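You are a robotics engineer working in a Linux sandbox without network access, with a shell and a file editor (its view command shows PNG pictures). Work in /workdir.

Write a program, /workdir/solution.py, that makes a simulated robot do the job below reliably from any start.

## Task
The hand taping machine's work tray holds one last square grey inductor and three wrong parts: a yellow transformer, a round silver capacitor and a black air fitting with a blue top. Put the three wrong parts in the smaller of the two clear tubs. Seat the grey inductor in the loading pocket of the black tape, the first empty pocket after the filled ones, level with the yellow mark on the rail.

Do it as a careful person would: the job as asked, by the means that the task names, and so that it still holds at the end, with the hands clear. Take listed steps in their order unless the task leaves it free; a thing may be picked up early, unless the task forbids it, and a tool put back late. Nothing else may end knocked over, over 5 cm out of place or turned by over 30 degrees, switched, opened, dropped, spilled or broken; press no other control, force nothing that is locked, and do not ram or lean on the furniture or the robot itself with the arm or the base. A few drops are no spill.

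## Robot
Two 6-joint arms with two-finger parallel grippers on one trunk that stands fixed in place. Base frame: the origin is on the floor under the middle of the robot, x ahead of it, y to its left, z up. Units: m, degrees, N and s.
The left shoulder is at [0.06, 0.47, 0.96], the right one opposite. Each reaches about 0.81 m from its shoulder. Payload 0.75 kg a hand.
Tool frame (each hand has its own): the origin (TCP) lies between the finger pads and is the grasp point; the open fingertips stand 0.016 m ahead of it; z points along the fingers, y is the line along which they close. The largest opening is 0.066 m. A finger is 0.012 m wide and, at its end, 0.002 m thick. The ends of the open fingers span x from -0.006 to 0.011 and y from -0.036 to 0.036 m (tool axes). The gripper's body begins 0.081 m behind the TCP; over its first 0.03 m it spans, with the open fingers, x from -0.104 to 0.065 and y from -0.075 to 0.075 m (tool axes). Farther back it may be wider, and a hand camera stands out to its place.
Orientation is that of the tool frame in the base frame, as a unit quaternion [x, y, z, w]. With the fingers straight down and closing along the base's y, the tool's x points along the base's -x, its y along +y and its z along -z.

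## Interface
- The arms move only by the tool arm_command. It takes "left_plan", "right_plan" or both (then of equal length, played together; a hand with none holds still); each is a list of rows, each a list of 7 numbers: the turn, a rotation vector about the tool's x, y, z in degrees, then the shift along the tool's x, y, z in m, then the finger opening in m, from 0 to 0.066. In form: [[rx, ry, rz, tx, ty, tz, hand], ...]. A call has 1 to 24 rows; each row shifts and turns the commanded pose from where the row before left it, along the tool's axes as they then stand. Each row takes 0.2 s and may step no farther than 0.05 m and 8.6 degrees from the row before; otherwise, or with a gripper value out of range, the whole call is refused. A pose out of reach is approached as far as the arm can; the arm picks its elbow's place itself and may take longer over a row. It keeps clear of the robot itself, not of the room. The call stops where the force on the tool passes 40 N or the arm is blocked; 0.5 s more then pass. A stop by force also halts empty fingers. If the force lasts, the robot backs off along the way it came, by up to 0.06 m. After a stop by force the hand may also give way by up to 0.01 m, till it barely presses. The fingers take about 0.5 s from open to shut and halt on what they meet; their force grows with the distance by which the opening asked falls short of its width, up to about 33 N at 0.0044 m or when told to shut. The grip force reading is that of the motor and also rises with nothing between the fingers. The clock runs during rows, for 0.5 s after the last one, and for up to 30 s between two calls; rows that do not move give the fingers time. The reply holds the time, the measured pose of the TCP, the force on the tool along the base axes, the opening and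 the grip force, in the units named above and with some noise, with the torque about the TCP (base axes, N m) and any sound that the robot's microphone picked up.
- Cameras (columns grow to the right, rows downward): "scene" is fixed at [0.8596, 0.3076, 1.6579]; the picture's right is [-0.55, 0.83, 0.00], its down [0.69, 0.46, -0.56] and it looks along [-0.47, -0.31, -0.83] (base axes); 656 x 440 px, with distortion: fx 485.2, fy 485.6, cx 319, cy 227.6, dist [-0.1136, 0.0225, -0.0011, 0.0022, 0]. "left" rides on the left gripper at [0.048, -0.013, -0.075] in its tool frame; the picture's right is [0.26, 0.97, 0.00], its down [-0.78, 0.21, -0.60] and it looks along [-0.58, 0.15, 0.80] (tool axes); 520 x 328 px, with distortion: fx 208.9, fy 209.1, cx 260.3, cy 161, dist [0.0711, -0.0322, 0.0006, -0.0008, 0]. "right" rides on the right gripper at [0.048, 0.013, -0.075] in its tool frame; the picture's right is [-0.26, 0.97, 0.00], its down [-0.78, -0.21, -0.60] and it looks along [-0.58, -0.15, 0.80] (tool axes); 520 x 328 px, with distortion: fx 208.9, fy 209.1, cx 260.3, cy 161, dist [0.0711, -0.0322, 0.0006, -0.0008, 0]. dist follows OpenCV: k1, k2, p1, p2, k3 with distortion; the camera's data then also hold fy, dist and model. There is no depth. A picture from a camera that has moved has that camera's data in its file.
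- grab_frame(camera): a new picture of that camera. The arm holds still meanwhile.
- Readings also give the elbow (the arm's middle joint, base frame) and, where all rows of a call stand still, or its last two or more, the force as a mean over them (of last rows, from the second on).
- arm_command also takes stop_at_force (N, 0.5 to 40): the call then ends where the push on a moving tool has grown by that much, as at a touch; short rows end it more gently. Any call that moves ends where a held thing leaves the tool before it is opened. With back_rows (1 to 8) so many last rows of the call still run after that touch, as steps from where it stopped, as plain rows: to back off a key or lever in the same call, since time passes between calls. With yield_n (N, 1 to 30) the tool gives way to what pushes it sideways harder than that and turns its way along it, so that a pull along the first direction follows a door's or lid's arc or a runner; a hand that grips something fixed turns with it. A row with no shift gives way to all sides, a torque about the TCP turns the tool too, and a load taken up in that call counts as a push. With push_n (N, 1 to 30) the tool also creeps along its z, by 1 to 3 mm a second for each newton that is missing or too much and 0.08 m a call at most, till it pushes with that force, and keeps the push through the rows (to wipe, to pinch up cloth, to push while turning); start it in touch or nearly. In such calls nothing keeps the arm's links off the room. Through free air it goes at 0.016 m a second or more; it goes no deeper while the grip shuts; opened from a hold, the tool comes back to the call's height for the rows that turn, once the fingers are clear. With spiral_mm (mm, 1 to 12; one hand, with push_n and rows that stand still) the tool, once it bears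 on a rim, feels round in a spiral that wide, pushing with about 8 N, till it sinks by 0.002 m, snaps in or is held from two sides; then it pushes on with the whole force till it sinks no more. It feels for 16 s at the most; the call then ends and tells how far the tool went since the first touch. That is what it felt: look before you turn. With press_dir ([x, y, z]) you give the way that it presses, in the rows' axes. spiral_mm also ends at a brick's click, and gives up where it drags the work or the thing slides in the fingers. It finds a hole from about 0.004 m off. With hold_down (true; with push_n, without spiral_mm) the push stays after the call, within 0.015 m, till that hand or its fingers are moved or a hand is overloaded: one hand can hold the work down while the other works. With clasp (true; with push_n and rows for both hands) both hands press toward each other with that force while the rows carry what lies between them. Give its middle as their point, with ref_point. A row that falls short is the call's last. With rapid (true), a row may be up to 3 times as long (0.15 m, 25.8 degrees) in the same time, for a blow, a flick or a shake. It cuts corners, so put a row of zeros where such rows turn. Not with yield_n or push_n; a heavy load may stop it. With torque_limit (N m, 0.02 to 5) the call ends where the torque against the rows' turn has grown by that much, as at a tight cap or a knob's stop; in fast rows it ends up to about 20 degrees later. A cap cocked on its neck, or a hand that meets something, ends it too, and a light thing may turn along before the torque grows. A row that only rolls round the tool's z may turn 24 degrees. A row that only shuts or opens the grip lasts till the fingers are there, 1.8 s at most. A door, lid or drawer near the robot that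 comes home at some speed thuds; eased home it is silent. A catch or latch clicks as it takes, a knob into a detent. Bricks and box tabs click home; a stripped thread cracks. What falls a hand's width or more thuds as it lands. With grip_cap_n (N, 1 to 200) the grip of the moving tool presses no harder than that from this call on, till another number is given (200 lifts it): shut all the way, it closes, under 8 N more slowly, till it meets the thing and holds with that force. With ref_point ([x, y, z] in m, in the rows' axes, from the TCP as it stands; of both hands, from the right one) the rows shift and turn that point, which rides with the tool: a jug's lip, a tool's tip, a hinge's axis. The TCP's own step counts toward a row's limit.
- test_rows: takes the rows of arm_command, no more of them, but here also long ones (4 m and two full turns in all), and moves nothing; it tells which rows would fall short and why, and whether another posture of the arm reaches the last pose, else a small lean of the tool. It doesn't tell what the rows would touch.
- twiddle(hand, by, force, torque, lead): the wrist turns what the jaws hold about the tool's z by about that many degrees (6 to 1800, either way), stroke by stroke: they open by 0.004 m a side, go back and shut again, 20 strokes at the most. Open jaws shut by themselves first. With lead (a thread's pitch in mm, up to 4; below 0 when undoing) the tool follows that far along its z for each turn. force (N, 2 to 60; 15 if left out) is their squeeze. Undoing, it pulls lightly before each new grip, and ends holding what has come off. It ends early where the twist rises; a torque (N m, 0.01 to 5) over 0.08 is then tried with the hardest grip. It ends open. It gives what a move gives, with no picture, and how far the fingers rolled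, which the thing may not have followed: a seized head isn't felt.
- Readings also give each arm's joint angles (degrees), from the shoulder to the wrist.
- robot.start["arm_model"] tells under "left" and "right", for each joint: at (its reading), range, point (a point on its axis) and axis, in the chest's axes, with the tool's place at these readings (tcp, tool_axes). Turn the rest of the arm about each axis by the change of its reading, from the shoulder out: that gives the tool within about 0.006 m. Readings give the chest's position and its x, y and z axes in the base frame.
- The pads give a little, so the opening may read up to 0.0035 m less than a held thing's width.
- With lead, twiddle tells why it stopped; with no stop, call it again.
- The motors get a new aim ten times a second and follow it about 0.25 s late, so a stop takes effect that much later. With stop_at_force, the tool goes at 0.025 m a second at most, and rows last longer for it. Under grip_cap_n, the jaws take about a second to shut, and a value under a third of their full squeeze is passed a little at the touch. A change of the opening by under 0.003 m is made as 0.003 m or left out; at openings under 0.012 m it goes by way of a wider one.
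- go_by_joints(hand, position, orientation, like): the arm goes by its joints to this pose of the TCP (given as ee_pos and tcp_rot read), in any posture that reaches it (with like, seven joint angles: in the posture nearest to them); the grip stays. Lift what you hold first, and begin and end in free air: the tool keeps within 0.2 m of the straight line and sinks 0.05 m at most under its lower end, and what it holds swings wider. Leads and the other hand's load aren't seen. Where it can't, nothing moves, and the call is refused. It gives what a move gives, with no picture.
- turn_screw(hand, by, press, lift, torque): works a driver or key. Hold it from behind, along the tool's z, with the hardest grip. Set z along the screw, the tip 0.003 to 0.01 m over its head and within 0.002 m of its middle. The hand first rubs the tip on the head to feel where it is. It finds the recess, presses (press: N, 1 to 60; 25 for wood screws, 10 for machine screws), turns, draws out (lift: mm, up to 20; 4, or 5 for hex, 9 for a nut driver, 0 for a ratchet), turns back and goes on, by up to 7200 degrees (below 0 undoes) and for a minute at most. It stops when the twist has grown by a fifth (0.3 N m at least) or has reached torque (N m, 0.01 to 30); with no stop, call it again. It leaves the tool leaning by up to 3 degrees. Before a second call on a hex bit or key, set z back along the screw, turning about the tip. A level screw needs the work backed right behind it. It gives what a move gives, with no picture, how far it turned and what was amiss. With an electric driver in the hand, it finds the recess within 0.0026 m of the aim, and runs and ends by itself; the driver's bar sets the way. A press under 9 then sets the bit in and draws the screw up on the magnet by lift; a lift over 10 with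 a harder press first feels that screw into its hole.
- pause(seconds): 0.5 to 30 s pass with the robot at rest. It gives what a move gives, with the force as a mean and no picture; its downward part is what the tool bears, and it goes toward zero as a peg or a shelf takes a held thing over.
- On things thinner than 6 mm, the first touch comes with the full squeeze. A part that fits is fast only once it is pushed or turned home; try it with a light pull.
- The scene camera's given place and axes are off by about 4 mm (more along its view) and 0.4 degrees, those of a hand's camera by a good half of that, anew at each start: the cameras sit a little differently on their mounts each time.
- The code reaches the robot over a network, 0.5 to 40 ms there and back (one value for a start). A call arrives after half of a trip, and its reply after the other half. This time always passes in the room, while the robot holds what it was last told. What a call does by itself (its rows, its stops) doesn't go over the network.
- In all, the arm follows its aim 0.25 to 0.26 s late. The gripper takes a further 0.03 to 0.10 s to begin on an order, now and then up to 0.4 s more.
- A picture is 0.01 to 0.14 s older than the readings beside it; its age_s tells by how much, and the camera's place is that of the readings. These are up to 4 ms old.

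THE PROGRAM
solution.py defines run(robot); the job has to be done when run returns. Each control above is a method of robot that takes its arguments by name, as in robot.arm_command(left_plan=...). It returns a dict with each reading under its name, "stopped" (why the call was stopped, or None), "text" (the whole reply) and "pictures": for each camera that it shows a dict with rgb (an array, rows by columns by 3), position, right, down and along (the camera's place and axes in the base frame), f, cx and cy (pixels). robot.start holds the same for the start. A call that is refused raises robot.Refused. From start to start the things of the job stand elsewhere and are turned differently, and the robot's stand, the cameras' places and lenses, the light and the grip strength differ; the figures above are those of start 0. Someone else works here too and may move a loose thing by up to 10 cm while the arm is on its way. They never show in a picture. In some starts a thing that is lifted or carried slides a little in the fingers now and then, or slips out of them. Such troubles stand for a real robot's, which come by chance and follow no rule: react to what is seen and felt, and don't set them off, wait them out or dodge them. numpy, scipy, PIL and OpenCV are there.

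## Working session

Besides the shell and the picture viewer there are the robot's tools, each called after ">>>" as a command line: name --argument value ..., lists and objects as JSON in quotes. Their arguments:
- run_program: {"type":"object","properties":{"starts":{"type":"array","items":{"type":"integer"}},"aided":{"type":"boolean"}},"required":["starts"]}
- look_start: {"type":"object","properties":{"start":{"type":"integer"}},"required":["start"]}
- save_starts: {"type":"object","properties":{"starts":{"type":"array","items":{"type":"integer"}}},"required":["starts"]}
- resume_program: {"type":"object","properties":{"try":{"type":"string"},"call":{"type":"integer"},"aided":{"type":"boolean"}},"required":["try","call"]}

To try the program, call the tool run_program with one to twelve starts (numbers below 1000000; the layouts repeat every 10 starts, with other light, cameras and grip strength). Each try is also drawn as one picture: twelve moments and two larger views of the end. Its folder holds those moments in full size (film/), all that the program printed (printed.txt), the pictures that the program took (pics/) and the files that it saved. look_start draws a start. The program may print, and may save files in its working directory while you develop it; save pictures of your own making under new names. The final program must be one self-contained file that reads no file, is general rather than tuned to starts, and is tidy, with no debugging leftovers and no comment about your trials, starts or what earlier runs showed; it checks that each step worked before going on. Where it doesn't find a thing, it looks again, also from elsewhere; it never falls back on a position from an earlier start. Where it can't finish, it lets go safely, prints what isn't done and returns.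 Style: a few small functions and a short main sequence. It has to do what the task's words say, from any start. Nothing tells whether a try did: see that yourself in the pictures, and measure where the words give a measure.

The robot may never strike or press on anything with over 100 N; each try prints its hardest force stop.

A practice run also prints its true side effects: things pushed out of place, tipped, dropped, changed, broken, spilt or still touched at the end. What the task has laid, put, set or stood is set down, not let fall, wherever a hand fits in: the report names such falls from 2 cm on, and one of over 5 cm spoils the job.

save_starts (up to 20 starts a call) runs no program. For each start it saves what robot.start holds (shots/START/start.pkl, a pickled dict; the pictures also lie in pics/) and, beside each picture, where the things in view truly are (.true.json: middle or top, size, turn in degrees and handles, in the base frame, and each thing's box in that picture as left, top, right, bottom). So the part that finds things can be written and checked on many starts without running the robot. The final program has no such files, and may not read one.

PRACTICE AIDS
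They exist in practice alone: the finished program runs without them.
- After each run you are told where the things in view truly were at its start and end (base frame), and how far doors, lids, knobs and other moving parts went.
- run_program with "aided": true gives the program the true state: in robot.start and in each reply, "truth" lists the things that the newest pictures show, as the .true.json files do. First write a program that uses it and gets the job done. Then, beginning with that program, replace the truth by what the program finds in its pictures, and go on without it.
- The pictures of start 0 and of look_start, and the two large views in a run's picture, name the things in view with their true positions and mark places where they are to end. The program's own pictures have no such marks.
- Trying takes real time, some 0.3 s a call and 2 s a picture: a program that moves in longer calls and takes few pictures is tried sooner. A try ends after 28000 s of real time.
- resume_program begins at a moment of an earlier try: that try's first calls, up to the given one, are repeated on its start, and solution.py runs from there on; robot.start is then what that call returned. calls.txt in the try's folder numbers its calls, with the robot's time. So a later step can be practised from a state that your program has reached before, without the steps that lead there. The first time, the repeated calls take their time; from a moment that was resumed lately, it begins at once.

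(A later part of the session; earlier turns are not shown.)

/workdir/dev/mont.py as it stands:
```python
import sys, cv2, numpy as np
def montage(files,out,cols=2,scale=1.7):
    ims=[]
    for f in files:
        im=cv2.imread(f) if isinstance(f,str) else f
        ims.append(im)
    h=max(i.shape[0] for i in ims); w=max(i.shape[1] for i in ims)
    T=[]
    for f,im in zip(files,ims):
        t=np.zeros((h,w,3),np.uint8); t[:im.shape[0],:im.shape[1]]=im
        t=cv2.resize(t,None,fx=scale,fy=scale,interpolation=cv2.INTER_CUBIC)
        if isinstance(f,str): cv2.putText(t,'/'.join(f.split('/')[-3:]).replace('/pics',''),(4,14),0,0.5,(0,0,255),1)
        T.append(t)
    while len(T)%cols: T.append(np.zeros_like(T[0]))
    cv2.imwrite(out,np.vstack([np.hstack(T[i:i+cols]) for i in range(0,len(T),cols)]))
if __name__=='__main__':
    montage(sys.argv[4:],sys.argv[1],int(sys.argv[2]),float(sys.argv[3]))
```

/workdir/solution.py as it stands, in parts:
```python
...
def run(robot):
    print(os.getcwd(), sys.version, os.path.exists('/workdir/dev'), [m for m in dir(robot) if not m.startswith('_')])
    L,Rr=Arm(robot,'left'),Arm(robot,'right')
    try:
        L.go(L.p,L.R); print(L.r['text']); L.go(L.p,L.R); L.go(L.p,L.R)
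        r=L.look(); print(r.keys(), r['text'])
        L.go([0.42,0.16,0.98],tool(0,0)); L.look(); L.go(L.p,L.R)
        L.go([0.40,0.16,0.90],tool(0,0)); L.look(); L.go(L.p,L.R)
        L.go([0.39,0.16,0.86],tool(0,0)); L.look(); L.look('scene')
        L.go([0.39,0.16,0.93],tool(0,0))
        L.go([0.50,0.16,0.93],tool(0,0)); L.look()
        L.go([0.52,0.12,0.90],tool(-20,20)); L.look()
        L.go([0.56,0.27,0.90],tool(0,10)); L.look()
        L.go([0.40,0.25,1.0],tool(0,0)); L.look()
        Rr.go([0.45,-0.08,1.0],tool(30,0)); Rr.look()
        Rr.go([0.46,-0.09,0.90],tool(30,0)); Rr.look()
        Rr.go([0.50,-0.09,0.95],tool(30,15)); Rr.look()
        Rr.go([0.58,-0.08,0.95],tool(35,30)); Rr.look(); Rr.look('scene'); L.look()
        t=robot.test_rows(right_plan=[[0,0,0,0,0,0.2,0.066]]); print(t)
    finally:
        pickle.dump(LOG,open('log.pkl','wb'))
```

View /tmp/a.png

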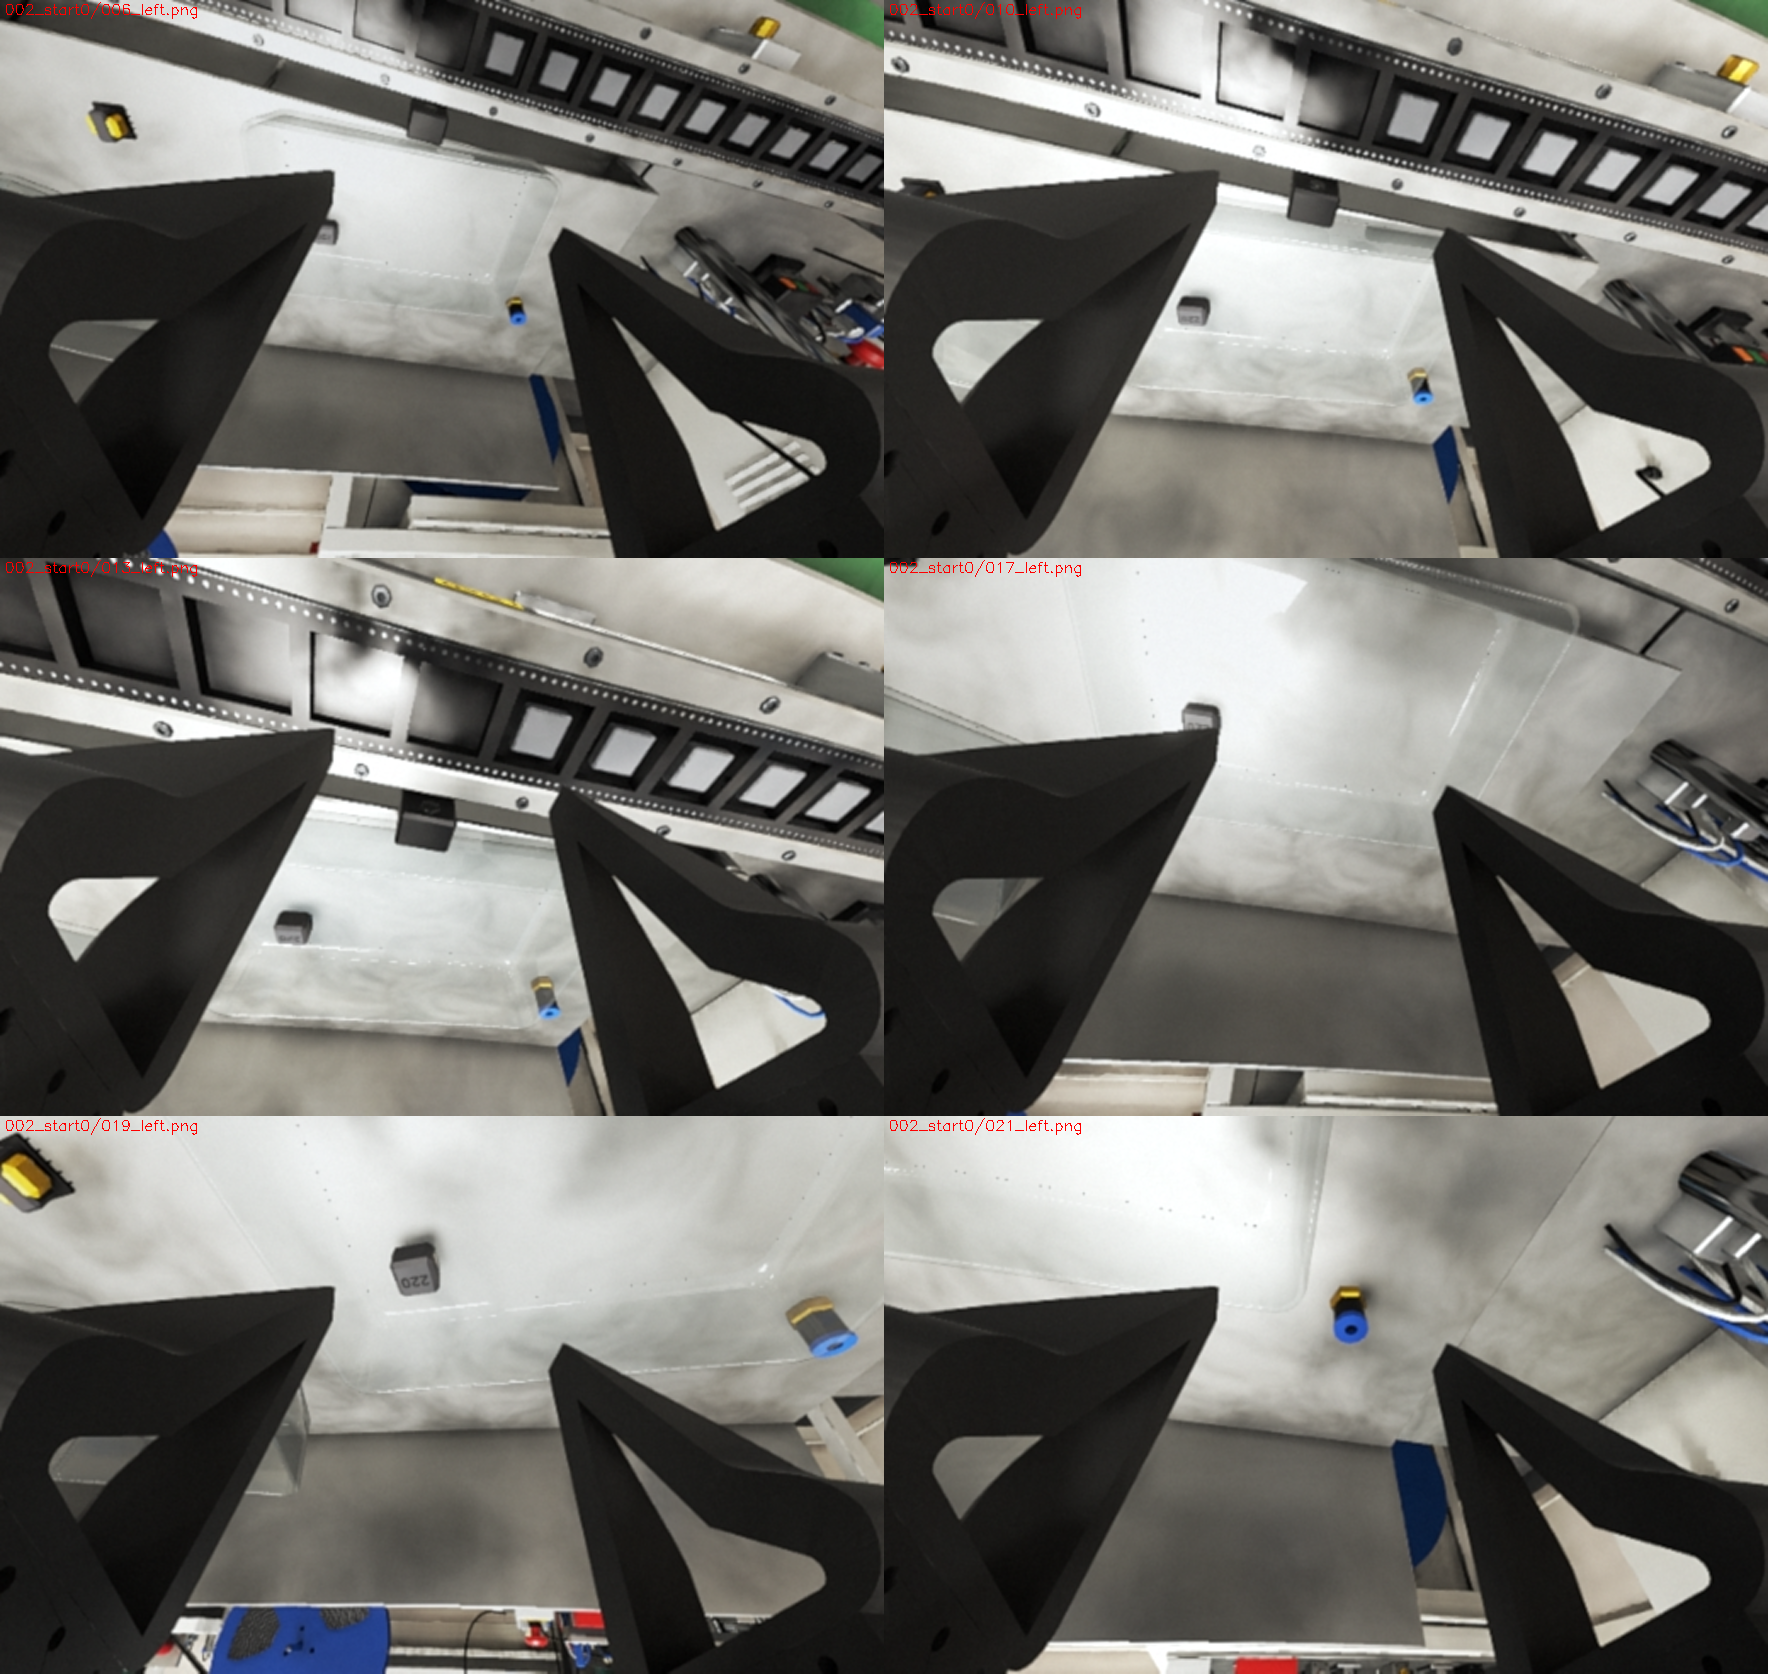

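View /tmp/b.png

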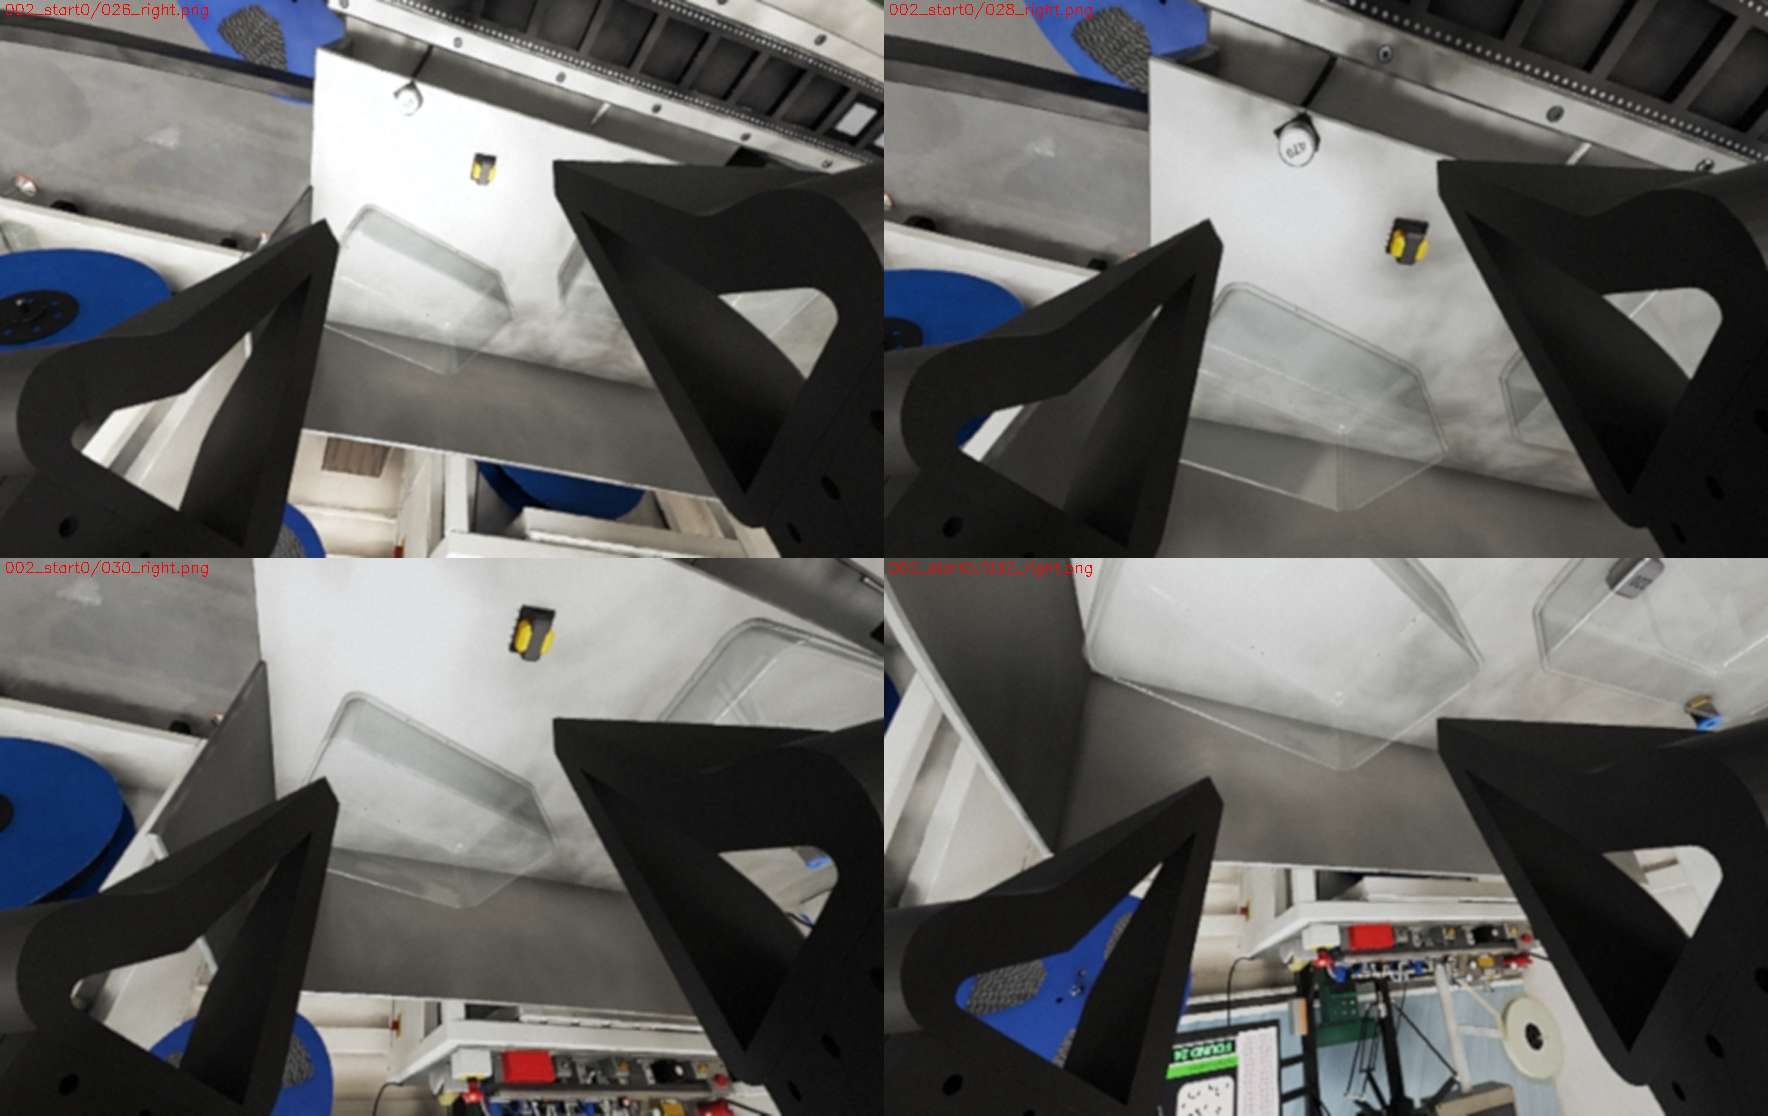

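```bash
cd /workdir; cat > dev/geo.py <<'EOF'
import numpy as np, cv2, pickle, json
from scipy.spatial.transform import Rotation as Rot
def axes(p):
    M=np.array([p['right'],p['down'],p['along']]).T
    u,s,vt=np.linalg.svd(M); return u@vt
def K(p): return np.array([[p['f'],0,p['cx']],[0,p['fy'],p['cy']],[0,0,1.]])
def proj(p,X,R=None,t=None):
    R=axes(p) if R is None else R; t=np.array(p['position']) if t is None else t
    c=(np.asarray(X,float)-t)@R
    x,y=c[...,0]/c[...,2],c[...,1]/c[...,2]; r2=x*x+y*y; k1,k2,p1,p2,_=p['dist']
    d=1+k1*r2+k2*r2*r2
    return np.stack([p['f']*(x*d+2*p1*x*y+p2*(r2+2*x*x))+p['cx'],p['fy']*(y*d+p1*(r2+2*y*y)+2*p2*x*y)+p['cy']],-1)
def ray(p,uv,R=None):
    R=axes(p) if R is None else R
    n=cv2.undistortPointsIter(np.asarray(uv,float).reshape(-1,1,2),K(p),np.array(p['dist'],float),None,None,(3,30,1e-9)).reshape(-1,2)
    return np.c_[n,np.ones(len(n))]@R.T
def onplane(p,uv,z,R=None,t=None):
    d=ray(p,uv,R); t=np.array(p['position']) if t is None else t
    return t+d*((z-t[2])/d[:,2:])
def ortho(p,z,x0,x1,y0,y1,res=0.001,R=None,t=None):
    X,Y=np.meshgrid(np.arange(x0,x1,res),np.arange(y0,y1,res),indexing='ij')
    uv=proj(p,np.stack([X,Y,np.full_like(X,z)],-1),R,t).astype(np.float32)
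    return cv2.remap(p['rgb'],uv[...,0],uv[...,1],cv2.INTER_CUBIC)
def truth(i):
    d={}
    for c in ('left','right','scene'):
        for t in json.load(open(f'/workdir/shots/{i}/pics/000_{c}.true.json'))['things']: d[t['name'].replace('far hand taper ','')]=t
    return d
def start(i): return pickle.load(open(f'/workdir/shots/{i}/start.pkl','rb'))
EOF
cd dev; python3 -c "
from geo import *
L=pickle.load(open('../runs/002_start0/log.pkl','rb'))
for k,side,p,R,r in L:
    if k=='look':
        pic=r['pictures'][side]
        print(side,p.round(3))
        for t in r['truth']:
            if 'box' in t and t['name'] in ('transformer','capacitor','air fitting','inductor','far hand taper feed button'):
                b=t['box']; print('   ',t['name'],b,(np.array([(b[0]+b[2])/2,(b[1]+b[3])/2])-proj(pic,t['centre'])).round(1))
print(L[3][4]['truth'])
"
```

```text
left [0.32  0.152 1.042]
left [0.42 0.16 0.98]
left [0.4  0.16 0.9 ]
left [0.39 0.16 0.86]
scene [0.39 0.16 0.86]
left [0.5  0.16 0.93]
left [0.52 0.12 0.9 ]
left [0.56 0.27 0.9 ]
left [0.4  0.25 1.  ]
right [ 0.45 -0.08  1.  ]
right [ 0.46 -0.09  0.9 ]
right [ 0.5  -0.09  0.95]
right [ 0.58 -0.08  0.95]
scene [ 0.58 -0.08  0.95]
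left [0.4  0.25 1.  ]
[{'name': 'transformer', 'centre': [0.495, -0.035, 0.803], 'size': [0.022, 0.018, 0.015], 'yaw': 8.0, 'tilt': 0, 'foot_top_z': [0.796, 0.811]}, {'name': 'far hand taper reject tub', 'centre': [0.616, -0.064, 0.826], 'size': [0.16, 0.11, 0.06], 'yaw': -106.0, 'tilt': 0, 'foot_top_z': [0.796, 0.856]}, {'name': 'capacitor', 'centre': [0.462, -0.103, 0.804], 'size': [0.017, 0.017, 0.017], 'yaw': -44.0, 'tilt': 0, 'foot_top_z': [0.796, 0.813]}, {'name': 'air fitting', 'centre': [0.59, 0.289, 0.807], 'size': [0.018, 0.018, 0.022], 'yaw': -19.0, 'tilt': 0, 'foot_top_z': [0.796, 0.818]}, {'name': 'inductor', 'centre': [0.542, 0.101, 0.807], 'size': [0.018, 0.018, 0.014], 'yaw': -84.0, 'tilt': 0, 'foot_top_z': [0.8, 0.814]}, {'name': 'far hand taper loading pocket', 'top': [0.39, 0.16, 0.802], 'size': [0.03, 0.03], 'yaw': -90.0}, {'name': 'inductor feed tub', 'centre': [0.514, 0.16, 0.818], 'size': [0.2, 0.135, 0.045], 'yaw': -86.0, 'tilt': 0, 'foot_top_z': [0.796, 0.841]}, {'name': 'far hand taper feed button', 'centre': [0.308, -0.01, 0.778], 'handles': [[0.308, -0.01, 0.782]], 'moves': 'slides', 'axis': [0.0, 0.0, -1.0], 'now': -0.0, 'shut_open': [0.0, 0.004]}]
```

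```bash
cd /workdir/dev; python3 -c "
from geo import *
for i in range(0,20):
    s=start(i)
    for side in ('left','right'):
        pic=s['pictures'][side]
        T=json.load(open(f'../shots/{i}/pics/000_{side}.true.json'))['things']
        out=[]
        for t in T:
            if 'box' in t and t['name'] in ('transformer','capacitor','air fitting','inductor','far hand taper feed button'):
                b=t['box']; out.append((t['name'][-6:],(np.array([(b[0]+b[2])/2,(b[1]+b[3])/2])-proj(pic,t['centre'])).round(1).tolist()))
        R=Rot.from_quat(s[side+'_tcp_rot']).as_matrix()
        print(i,side,pic['f'],((pic['position']-s[side+'_ee_pos'])@R).round(4),(pic['along']@R).round(3),out)
"
python3 - <<'EOF'
import sys; sys.path.insert(0,'/workdir/dev')
from geo import *
ims=[]
for i in [5,7,8,9]:
    s=start(i); P=np.array(truth(i)['loading pocket']['top'])
    o=ortho(s['pictures']['scene'],0.796,P[0]-0.11,P[0]+0.40,P[1]-0.42,P[1]+0.42,0.001)[...,::-1].copy()
    for x in np.arange(-0.1,0.4,0.05):
        cv2.line(o,(0,int((x+0.11)*1000)),(8,int((x+0.11)*1000)),(0,0,255),1); cv2.putText(o,'%.2f'%x,(10,int((x+0.11)*1000)+4),0,0.35,(0,0,255))
    for y in np.arange(-0.4,0.41,0.1):
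        cv2.line(o,(int((y+0.42)*1000),0),(int((y+0.42)*1000),8),(0,0,255),1); cv2.putText(o,'%.1f'%y,(int((y+0.42)*1000)-10,20),0,0.35,(0,0,255))
    ims.append(o[:510,:840])
cv2.imwrite('/tmp/a.png',np.vstack([np.hstack(ims[:2]),np.hstack(ims[2:])]))
EOF
```

```text
0 left 208.9 [ 0.0477 -0.0122 -0.0756] [-0.577  0.153  0.803] [('acitor', [-13.3, -11.7]), ('itting', [-4.1, -9.5]), ('ductor', [-3.2, -8.6]), ('button', [-9.8, -9.0])]
0 right 208.9 [ 0.0475  0.0126 -0.075 ] [-0.576 -0.152  0.803] [('former', [-2.3, -6.1]), ('acitor', [-2.2, -6.8]), ('button', [1.4, -6.7])]
1 left 208.9 [ 0.0471 -0.0135 -0.0756] [-0.577  0.154  0.802] [('acitor', [-9.0, -5.0]), ('itting', [-7.1, 1.1]), ('ductor', [-7.4, -0.3]), ('button', [-5.3, -4.0])]
1 right 208.9 [ 0.0481  0.0124 -0.0749] [-0.576 -0.153  0.803] [('former', [-10.8, 8.6]), ('acitor', [-7.9, 8.8]), ('button', [-9.5, 12.5])]
2 left 208.9 [ 0.0471 -0.0121 -0.0754] [-0.577  0.153  0.802] [('acitor', [4.1, -9.0]), ('itting', [-0.2, 5.9]), ('ductor', [1.7, 0.3]), ('button', [14.9, 9.8])]
2 right 208.9 [ 0.0477  0.0127 -0.0751] [-0.579 -0.153  0.801] [('former', [1.5, -1.3]), ('acitor', [1.1, -1.8]), ('button', [-3.6, -3.9])]
3 left 208.9 [ 0.0471 -0.0135 -0.0757] [-0.575  0.155  0.803] [('itting', [6.3, 11.0]), ('ductor', [5.3, 6.9]), ('button', [18.2, 10.7])]
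3 right 208.9 [ 0.0479  0.0128 -0.0749] [-0.578 -0.153  0.802] []
4 left 208.9 [ 0.0475 -0.012  -0.0753] [-0.578  0.152  0.802] [('acitor', [9.5, -0.7]), ('itting', [1.8, 5.4]), ('ductor', [3.4, 4.2]), ('button', [11.5, 12.1])]
4 right 208.9 [ 0.0475  0.0125 -0.075 ] [-0.578 -0.153  0.802] [('former', [12.0, -5.5]), ('acitor', [11.3, -4.7]), ('button', [9.3, -7.1])]
5 left 208.9 [ 0.0486 -0.0121 -0.0754] [-0.579  0.151  0.801] [('itting', [4.9, 3.1]), ('ductor', [4.6, 5.6]), ('button', [1.8, 9.5])]
5 right 208.9 [ 0.0476  0.0129 -0.075 ] [-0.579 -0.155  0.801] [('former', [-5.2, -0.3]), ('acitor', [-4.3, -0.5]), ('button', [-4.5, 2.6])]
6 left 208.9 [ 0.0471 -0.0128 -0.0753] [-0.576  0.155  0.802] [('itting', [3.3, -0.1]), ('ductor', [3.1, -0.4]), ('button', [3.3, -0.1])]
6 right 208.9 [ 0.0478  0.0126 -0.0749] [-0.578 -0.151  0.802] [('former', [-9.1, -3.7]), ('acitor', [-8.4, -2.3]), ('button', [-4.2, -2.5])]
7 left 208.9 [ 0.0489 -0.012  -0.0755] [-0.578  0.152  0.802] [('acitor', [-3.9, -5.5]), ('itting', [2.2, -6.5]), ('ductor', [1.1, -3.4]), ('button', [-10.6, -6.0])]
7 right 208.9 [ 0.0476  0.0124 -0.0749] [-0.577 -0.153  0.802] []
8 left 208.9 [ 0.0485 -0.0125 -0.0755] [-0.578  0.153  0.801] [('itting', [-15.9, -5.3]), ('ductor', [-16.2, -11.4]), ('button', [-10.5, -26.9])]
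8 right 208.9 [ 0.0476  0.0126 -0.0746] [-0.577 -0.153  0.802] [('former', [-9.9, 2.8]), ('acitor', [-7.7, 5.7]), ('ductor', [-9.6, 0.0]), ('button', [-12.6, 7.5])]
9 left 208.9 [ 0.0485 -0.0121 -0.0756] [-0.577  0.155  0.802] [('former', [-21.9, -16.5]), ('itting', [-6.5, -9.8]), ('ductor', [-10.2, -9.7])]
9 right 208.9 [ 0.0476  0.0128 -0.0749] [-0.577 -0.152  0.802] [('former', [6.9, 3.9]), ('button', [-4.4, 6.6])]
10 left 208.9 [ 0.049  -0.013  -0.0757] [-0.578  0.151  0.802] [('former', [-17.9, -12.1]), ('acitor', [-13.1, -11.9]), ('itting', [-4.5, -8.1])]
10 right 208.9 [ 0.048   0.0128 -0.0748] [-0.579 -0.155  0.801] [('former', [0.8, -3.4]), ('acitor', [0.5, -4.5]), ('button', [4.8, -6.0])]
11 left 208.9 [ 0.0473 -0.012  -0.0754] [-0.576  0.152  0.803] [('acitor', [-9.4, -2.7]), ('itting', [-6.2, 2.5]), ('ductor', [-6.6, 1.0]), ('button', [-5.6, -3.1])]
11 right 208.9 [ 0.0477  0.0126 -0.0749] [-0.577 -0.155  0.802] [('acitor', [-8.9, 5.8]), ('button', [-13.9, 13.3])]
12 left 208.9 [ 0.049  -0.0123 -0.0754] [-0.579  0.153  0.801] [('itting', [-0.6, 4.8]), ('ductor', [0.1, 0.1]), ('button', [10.2, -1.1])]
12 right 208.9 [ 0.0478  0.0129 -0.0745] [-0.579 -0.154  0.801] [('former', [2.6, -4.7]), ('acitor', [1.5, -5.2]), ('button', [-2.1, -8.1])]
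13 left 208.9 [ 0.0489 -0.013  -0.0754] [-0.578  0.153  0.802] [('itting', [5.6, 10.4]), ('ductor', [5.7, 5.3]), ('button', [17.8, 9.8])]
13 right 208.9 [ 0.0475  0.0128 -0.0751] [-0.576 -0.152  0.803] [('former', [15.2, -7.7]), ('acitor', [16.2, -7.2]), ('button', [20.0, -7.8])]
14 left 208.9 [ 0.0465 -0.0134 -0.0754] [-0.577  0.153  0.803] [('acitor', [6.3, -1.2]), ('itting', [1.3, 5.2]), ('ductor', [3.2, 3.5]), ('button', [7.9, 7.3])]
14 right 208.9 [ 0.0479  0.0127 -0.0747] [-0.578 -0.155  0.801] [('former', [8.1, -5.8]), ('acitor', [10.2, -4.9]), ('button', [7.9, -6.7])]
15 left 208.9 [ 0.0487 -0.0122 -0.0756] [-0.578  0.152  0.802] [('itting', [4.8, 3.4]), ('ductor', [3.8, 5.9]), ('button', [0.6, 10.1])]
15 right 208.9 [ 0.0474  0.0125 -0.0747] [-0.578 -0.153  0.801] [('former', [-3.9, -2.0]), ('acitor', [-3.2, -2.2]), ('button', [-3.1, 1.0])]
16 left 208.9 [ 0.0482 -0.0135 -0.0754] [-0.578  0.155  0.801] [('itting', [1.7, -0.0]), ('ductor', [1.3, 0.1]), ('button', [-0.8, 6.0])]
16 right 208.9 [ 0.0477  0.013  -0.0751] [-0.578 -0.152  0.801] [('former', [-7.9, -2.9]), ('acitor', [-7.1, -0.5]), ('button', [-2.2, -1.2])]
17 left 208.9 [ 0.0482 -0.0135 -0.0756] [-0.577  0.155  0.802] [('itting', [2.6, -6.1]), ('ductor', [0.8, -4.3]), ('button', [-10.0, -7.6])]
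17 right 208.9 [ 0.0475  0.0131 -0.0748] [-0.577 -0.152  0.802] [('former', [-0.3, 18.5]), ('acitor', [-0.8, 20.2]), ('button', [-4.8, 28.1])]
18 left 208.9 [ 0.0474 -0.0118 -0.0751] [-0.577  0.152  0.802] [('itting', [-14.4, -6.1]), ('button', [-8.5, -25.5])]
18 right 208.9 [ 0.0478  0.0127 -0.0749] [-0.575 -0.154  0.803] [('former', [-9.8, 1.8]), ('acitor', [-6.8, 3.6]), ('button', [-13.9, 8.4])]
19 left 208.9 [ 0.048  -0.0119 -0.0755] [-0.577  0.153  0.803] [('former', [-20.8, -19.0]), ('acitor', [-19.4, -16.6]), ('itting', [-6.5, -8.9])]
19 right 208.9 [ 0.0477  0.0127 -0.0748] [-0.577 -0.154  0.802] [('former', [10.9, 6.0]), ('acitor', [9.2, 1.8]), ('itting', [12.9, -10.4]), ('button', [5.6, 8.0])]
```

View /tmp/a.png

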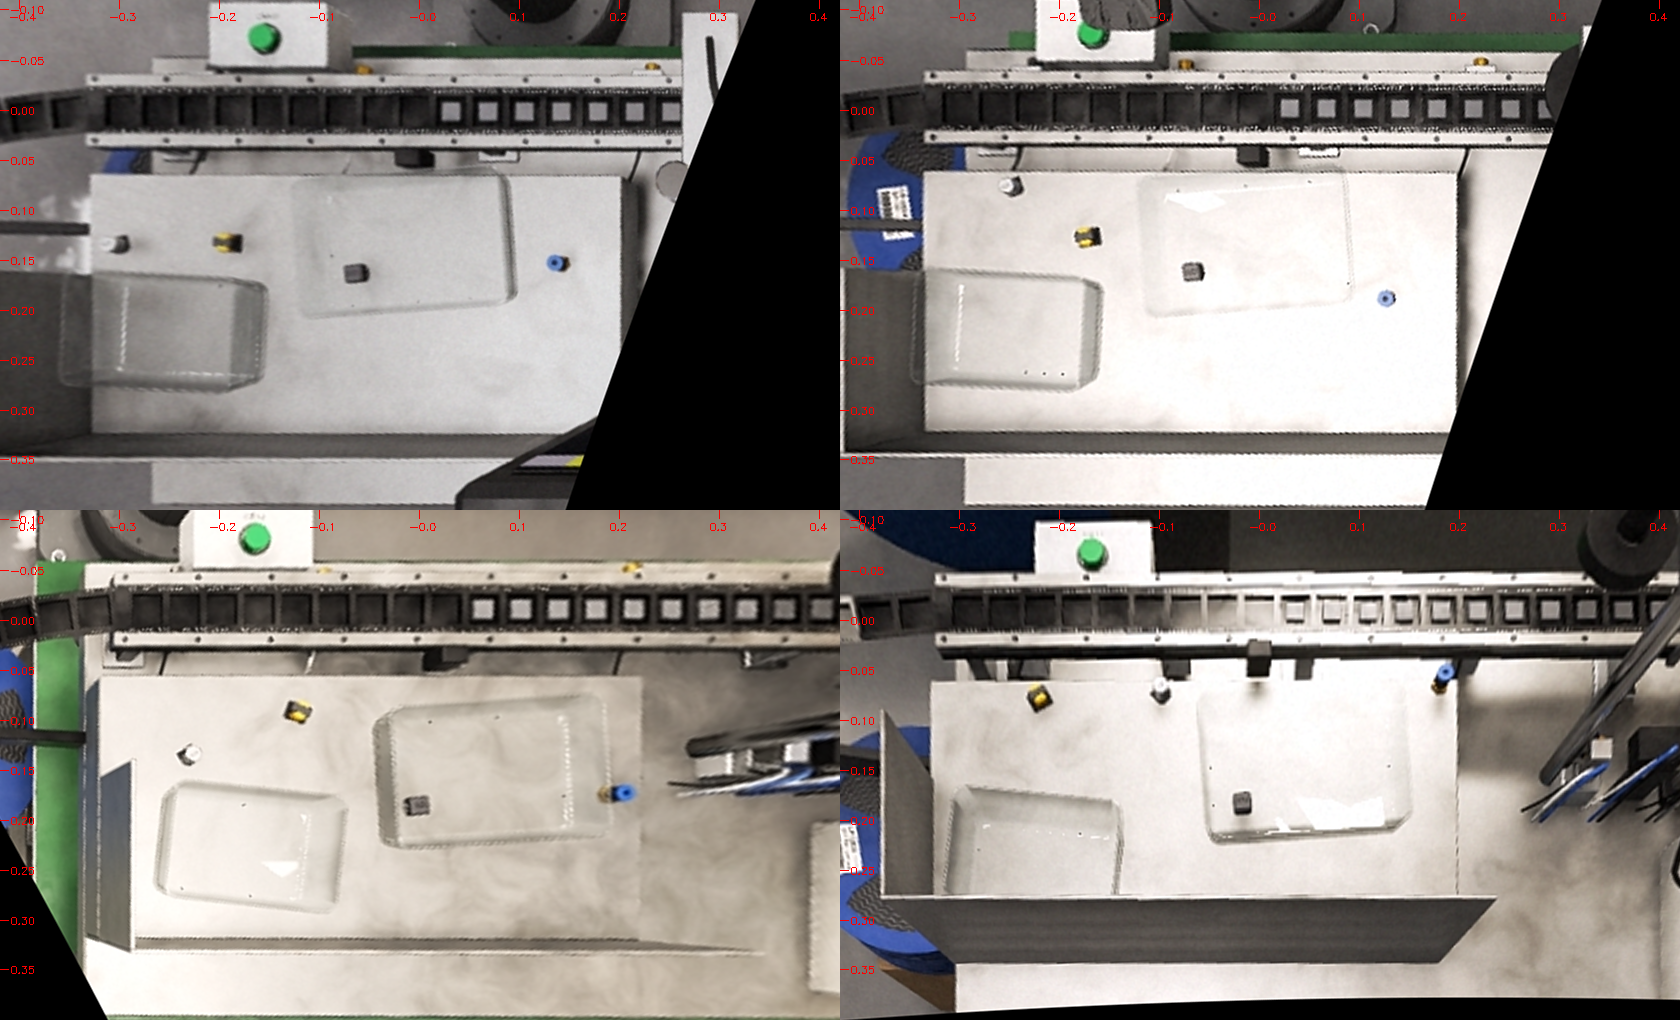

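```bash
cd /workdir; cat > dev/armlib.py <<'EOF'
import pickle, os, sys
import numpy as np
from scipy.spatial.transform import Rotation as Rot
LOG=[]
def tool(yaw, tilt, lean=0, roll=0):
    R0=np.diag([-1.,1,-1])
    return Rot.from_euler('ZYX',[yaw,-tilt,lean],degrees=True).as_matrix()@R0@Rot.from_euler('z',roll,degrees=True).as_matrix()
class Arm:
    def __init__(s,robot,side):
        s.robot,s.side=robot,side
        s.r=robot.start
        s.p=np.array(s.r[side+'_ee_pos']); s.R=Rot.from_quat(s.r[side+'_tcp_rot']).as_matrix(); s.w=0.066
    def meas(s):
        return np.array(s.r[s.side+'_ee_pos']), Rot.from_quat(s.r[s.side+'_tcp_rot']).as_matrix()
    def go(s,p,R=None,w=None,step=0.04,quiet=False,hold=0,**kw):
        p=np.array(p,float); R=s.R if R is None else R
        if w is not None: s.w=w
        rv=Rot.from_matrix(s.R.T@R).as_rotvec()
        n=int(max(1,np.ceil(np.linalg.norm(p-s.p)/step),np.ceil(np.degrees(np.linalg.norm(rv))/8)))
        rows=[]
        for i in range(n):
            Ri=s.R@Rot.from_rotvec(rv*i/n).as_matrix()
            rows.append([*np.degrees(rv/n),*(Ri.T@(p-s.p)/n),s.w])
        rows+=[[0]*6+[s.w]]*hold
        rows=[[float(v) for v in r] for r in rows]
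        for i in range(0,len(rows),24):
            s.r=s.robot.arm_command(**{s.side+'_plan':rows[i:i+24]},**kw)
        s.p,s.R=p,R
        mp,mR=s.meas()
        if not quiet: print(s.side,'t',s.r['time'],'cmd',p.round(4),'err',((mp-p)*1000).round(1),np.degrees(Rot.from_matrix(mR@R.T).as_rotvec()).round(2),'F',s.r[s.side+'_ft_force'],s.r['stopped'], s.r[s.side+'_joint angles'],s.r[s.side+'_width'])
        LOG.append(('move',s.side,p,R,s.r))
    def look(s,cam=None):
        r=s.robot.grab_frame(camera=cam or s.side)
        LOG.append(('look',cam or s.side,s.p,s.R,r,s.r))
        return r
def save(robot):
    pickle.dump(LOG,open('log.pkl','wb')); pickle.dump(robot.start,open('start.pkl','wb'))
EOF
cat > solution.py <<'EOF'
import sys; sys.path.insert(0,'/workdir/dev')
from armlib import *
def run(robot):
    L,Rr=Arm(robot,'left'),Arm(robot,'right')
    try:
        Rr.go([0.40,-0.12,1.17],tool(0,0))
        Rr.go([0.42,-0.08,1.17],tool(80,35))
        L.go([0.40,0.13,1.08],tool(0,0)); Rr.look()
        L.go(L.p,w=0.018,hold=4); Rr.look()
        L.go([0.40,0.13,1.08],tool(-45,0)); Rr.look()
        L.go([0.40,0.14,1.08],tool(-90,0)); Rr.look()
        L.go([0.40,0.13,1.08],tool(0,0))
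        L.go([0.40,0.13,1.08],tool(45,0)); Rr.look()
        L.go([0.40,0.13,1.08],tool(90,0)); Rr.look()
        L.look()
    finally:
        save(robot)
EOF
```

```text
(no output)
```

>>> run_program --starts '[6]'

```text
start 6: the program ran to its end; ended at 17 s after 16 calls; force stops 0; side effects: none; picture: runs/003_start6/film.png
truly, at the start (base frame, m): transformer middle [0.541, -0.126, 0.803], turned 129.0 degrees; far hand taper reject tub middle [0.635, -0.081, 0.826], turned -93.0 degrees; capacitor middle [0.49, -0.073, 0.804], turned -96.0 degrees; air fitting middle [0.562, 0.295, 0.807], turned 82.0 degrees; inductor middle [0.579, 0.086, 0.807], turned -84.0 degrees; far hand taper loading pocket top [0.39, 0.11, 0.802], turned -90.0 degrees; far hand taper feed button middle [0.308, -0.06, 0.778], slid to -0.0 (shut 0.0, open 0.004); inductor feed tub middle [0.55, 0.144, 0.818], turned -86.0 degrees
truly, at the end (base frame, m): transformer middle [0.541, -0.126, 0.803], turned 129.0 degrees; far hand taper reject tub middle [0.635, -0.081, 0.826], turned -93.0 degrees; capacitor middle [0.49, -0.073, 0.804], turned -96.0 degrees; air fitting middle [0.562, 0.295, 0.807], turned 82.0 degrees; inductor middle [0.579, 0.086, 0.807], turned -84.0 degrees; far hand taper loading pocket top [0.39, 0.11, 0.802], turned -90.0 degrees; inductor feed tub middle [0.55, 0.144, 0.818], turned -86.0 degrees; far hand taper feed button middle [0.308, -0.06, 0.778], slid to -0.0 (shut 0.0, open 0.004)
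truly, parts that move: far hand taper feed button slides from 0 (shut) to 4 (open) mm: -0 at the start, -0 to -0 on the way, -0 at the end
right t 1.2 cmd [ 0.4  -0.12  1.17] err [-21.5   5.3 -35.4] [ 0.34 -0.34  0.11] F [-7.8, -6.9, -4.5] None [48.1, 38.8, 0.0, 14.9, 0.0, 126.0, 48.0] 0.066
right t 3.9 cmd [ 0.42 -0.08  1.17] err [-16.6   7.5 -50.7] [-1.17  0.84 -0.15] F [15.5, 15.6, 9.0] None [41.5, 16.0, 0.0, 63.8, 21.4, 74.1, -39.3] 0.066
left t 5.2 cmd [0.4  0.13 1.08] err [-0.9  2.7  2.1] [-0.23 -0.23  0.23] F [-18.1, 18.5, -14.0] None [44.8, 26.8, 0.0, 47.6, 0.2, 105.3, 45.0] 0.066
left t 7.1 cmd [0.4  0.13 1.08] err [0.3 1.7 2.1] [-0.23  0.11  0.23] F [-16.7, 17.7, -13.4] None [44.7, 27.5, 0.0, 46.3, 0.3, 106.1, 44.9] 0.0179
left t 8.8 cmd [0.4  0.13 1.08] err [0.1 1.2 2.8] [-0.36  0.03  0.48] F [-2.5, 1.9, 0.3] None [44.8, 27.6, 0.0, 46.2, 0.3, 106.1, 0.3] 0.0179
left t 10.5 cmd [0.4  0.14 1.08] err [  2.8  -3.5 -12.8] [0.81 1.3  0.32] F [22.5, -21.8, 11.9] None [44.1, 27.5, 0.0, 49.3, 0.3, 104.8, -45.5] 0.0179
left t 13.5 cmd [0.4  0.13 1.08] err [-1.   1.  -0.3] [-0.23  0.46 -0.23] F [-8.6, 8.0, -5.3] None [44.8, 27.5, 0.0, 46.9, 0.5, 105.9, 44.7] 0.0179
left t 15.2 cmd [0.4  0.13 1.08] err [-1.2  0.6  1.6] [-0.24  0.27 -0.44] F [-8.0, 7.3, -4.5] None [44.9, 27.5, 0.0, 46.5, 0.4, 106.0, 89.4] 0.0179
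left t 17.0 cmd [0.4  0.13 1.08] err [-0.8  0.6  2.1] [-0.32  0.32 -0.49] F [-0.5, 0.0, 4.0] None [44.8, 27.5, 0.0, 46.3, 0.5, 106.0, 134.4] 0.0179
```

```bash
cd /workdir; P=runs/003_start6/pics; python3 dev/mont.py /tmp/a.png 2 1.6 $(ls $P/*right.png | tail -6)
```

```text
(no output)
```

View /tmp/a.png

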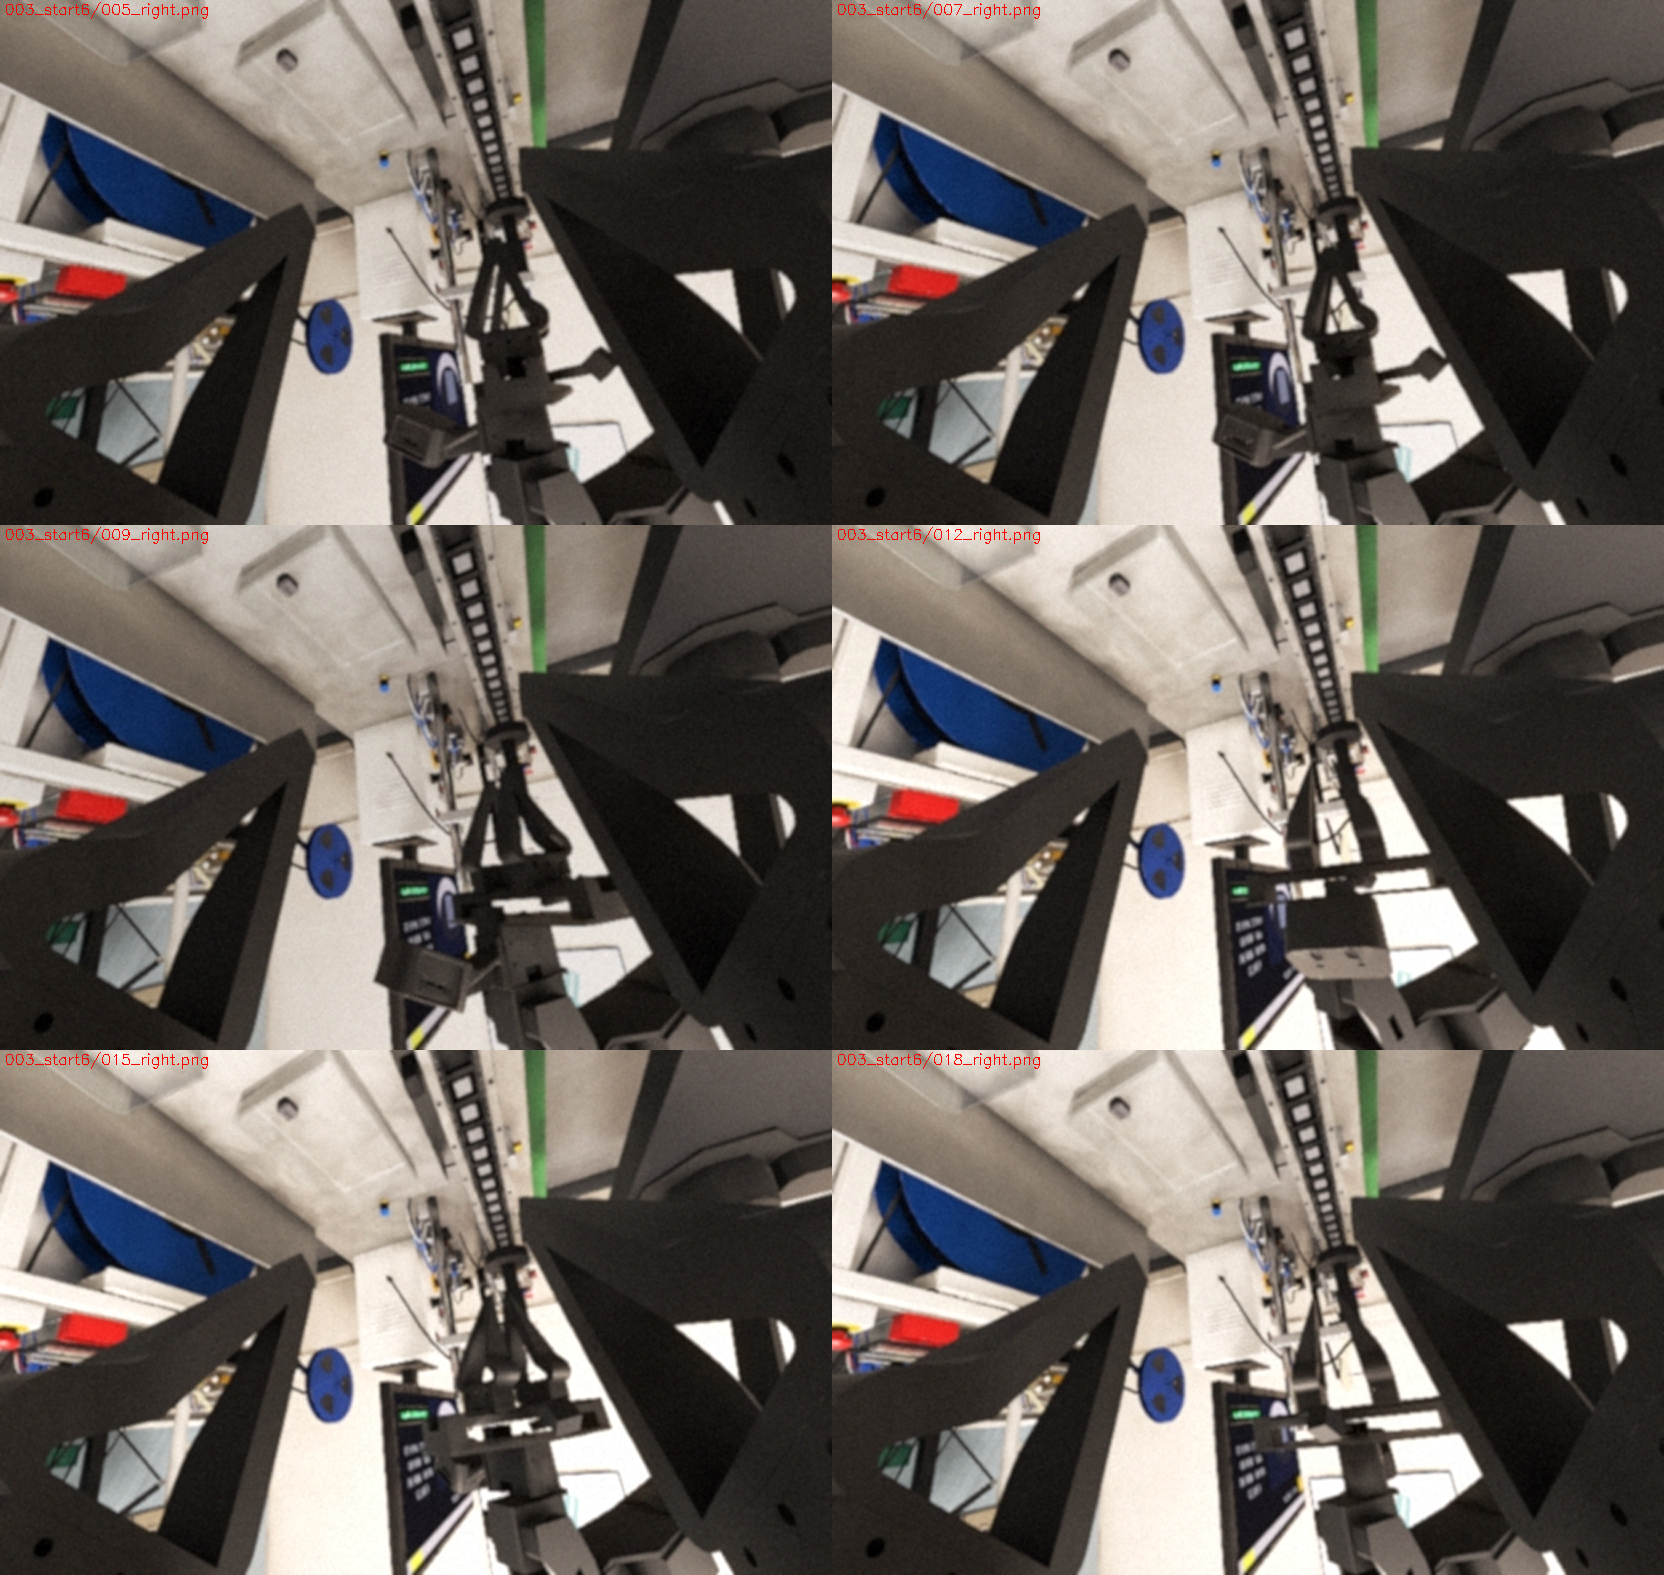

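```bash
cd /workdir/dev; python3 - <<'EOF'
from geo import *
L=pickle.load(open('../runs/003_start6/log.pkl','rb'))
looks=[l for l in L if l[0]=='look' and l[1]=='right']
outs=[]
for idx,ax in ((1,0),(3,1),(5,1)):
    l=looks[idx]; pic=l[4]['pictures']['right']
    # last reading
    k=[i for i,x in enumerate(L) if x is l][0]; r=L[k-1][4]
    p=np.array(r['left_ee_pos']); R=Rot.from_quat(r['left_tcp_rot']).as_matrix()
    res=0.00035
    A,Z=np.meshgrid(np.arange(-0.12,0.10,res),np.arange(-0.19,0.04,res))
    T=np.zeros(A.shape+(3,)); T[...,ax]=A; T[...,2]=Z
    uv=proj(pic,T@R.T+p).astype(np.float32)
    im=cv2.remap(pic['rgb'],uv[...,0],uv[...,1],cv2.INTER_CUBIC)[...,::-1]
    im=(255*(im/255.)**0.5).astype(np.uint8).copy()
    for a in np.arange(-0.12,0.10,0.02):
        x=int((a+0.12)/res); cv2.line(im,(x,0),(x,im.shape[0]),(0,200,0),1); cv2.putText(im,'%d'%round(a*1000),(x+2,12),0,0.4,(0,0,255))
    for z in np.arange(-0.18,0.04,0.02):
        y=int((z+0.19)/res); cv2.line(im,(0,y),(im.shape[1],y),(0,200,0),1); cv2.putText(im,'%d'%round(z*1000),(2,y-2),0,0.4,(0,0,255))
    print(((np.array(pic['position'])-p)@R).round(3))
    outs.append(im)
cv2.imwrite('/tmp/a.png',np.hstack(outs))
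EOF
```

```text
[ 0.024 -0.283 -0.073]
[-0.287 -0.029 -0.093]
[ 0.283  0.02  -0.074]
```

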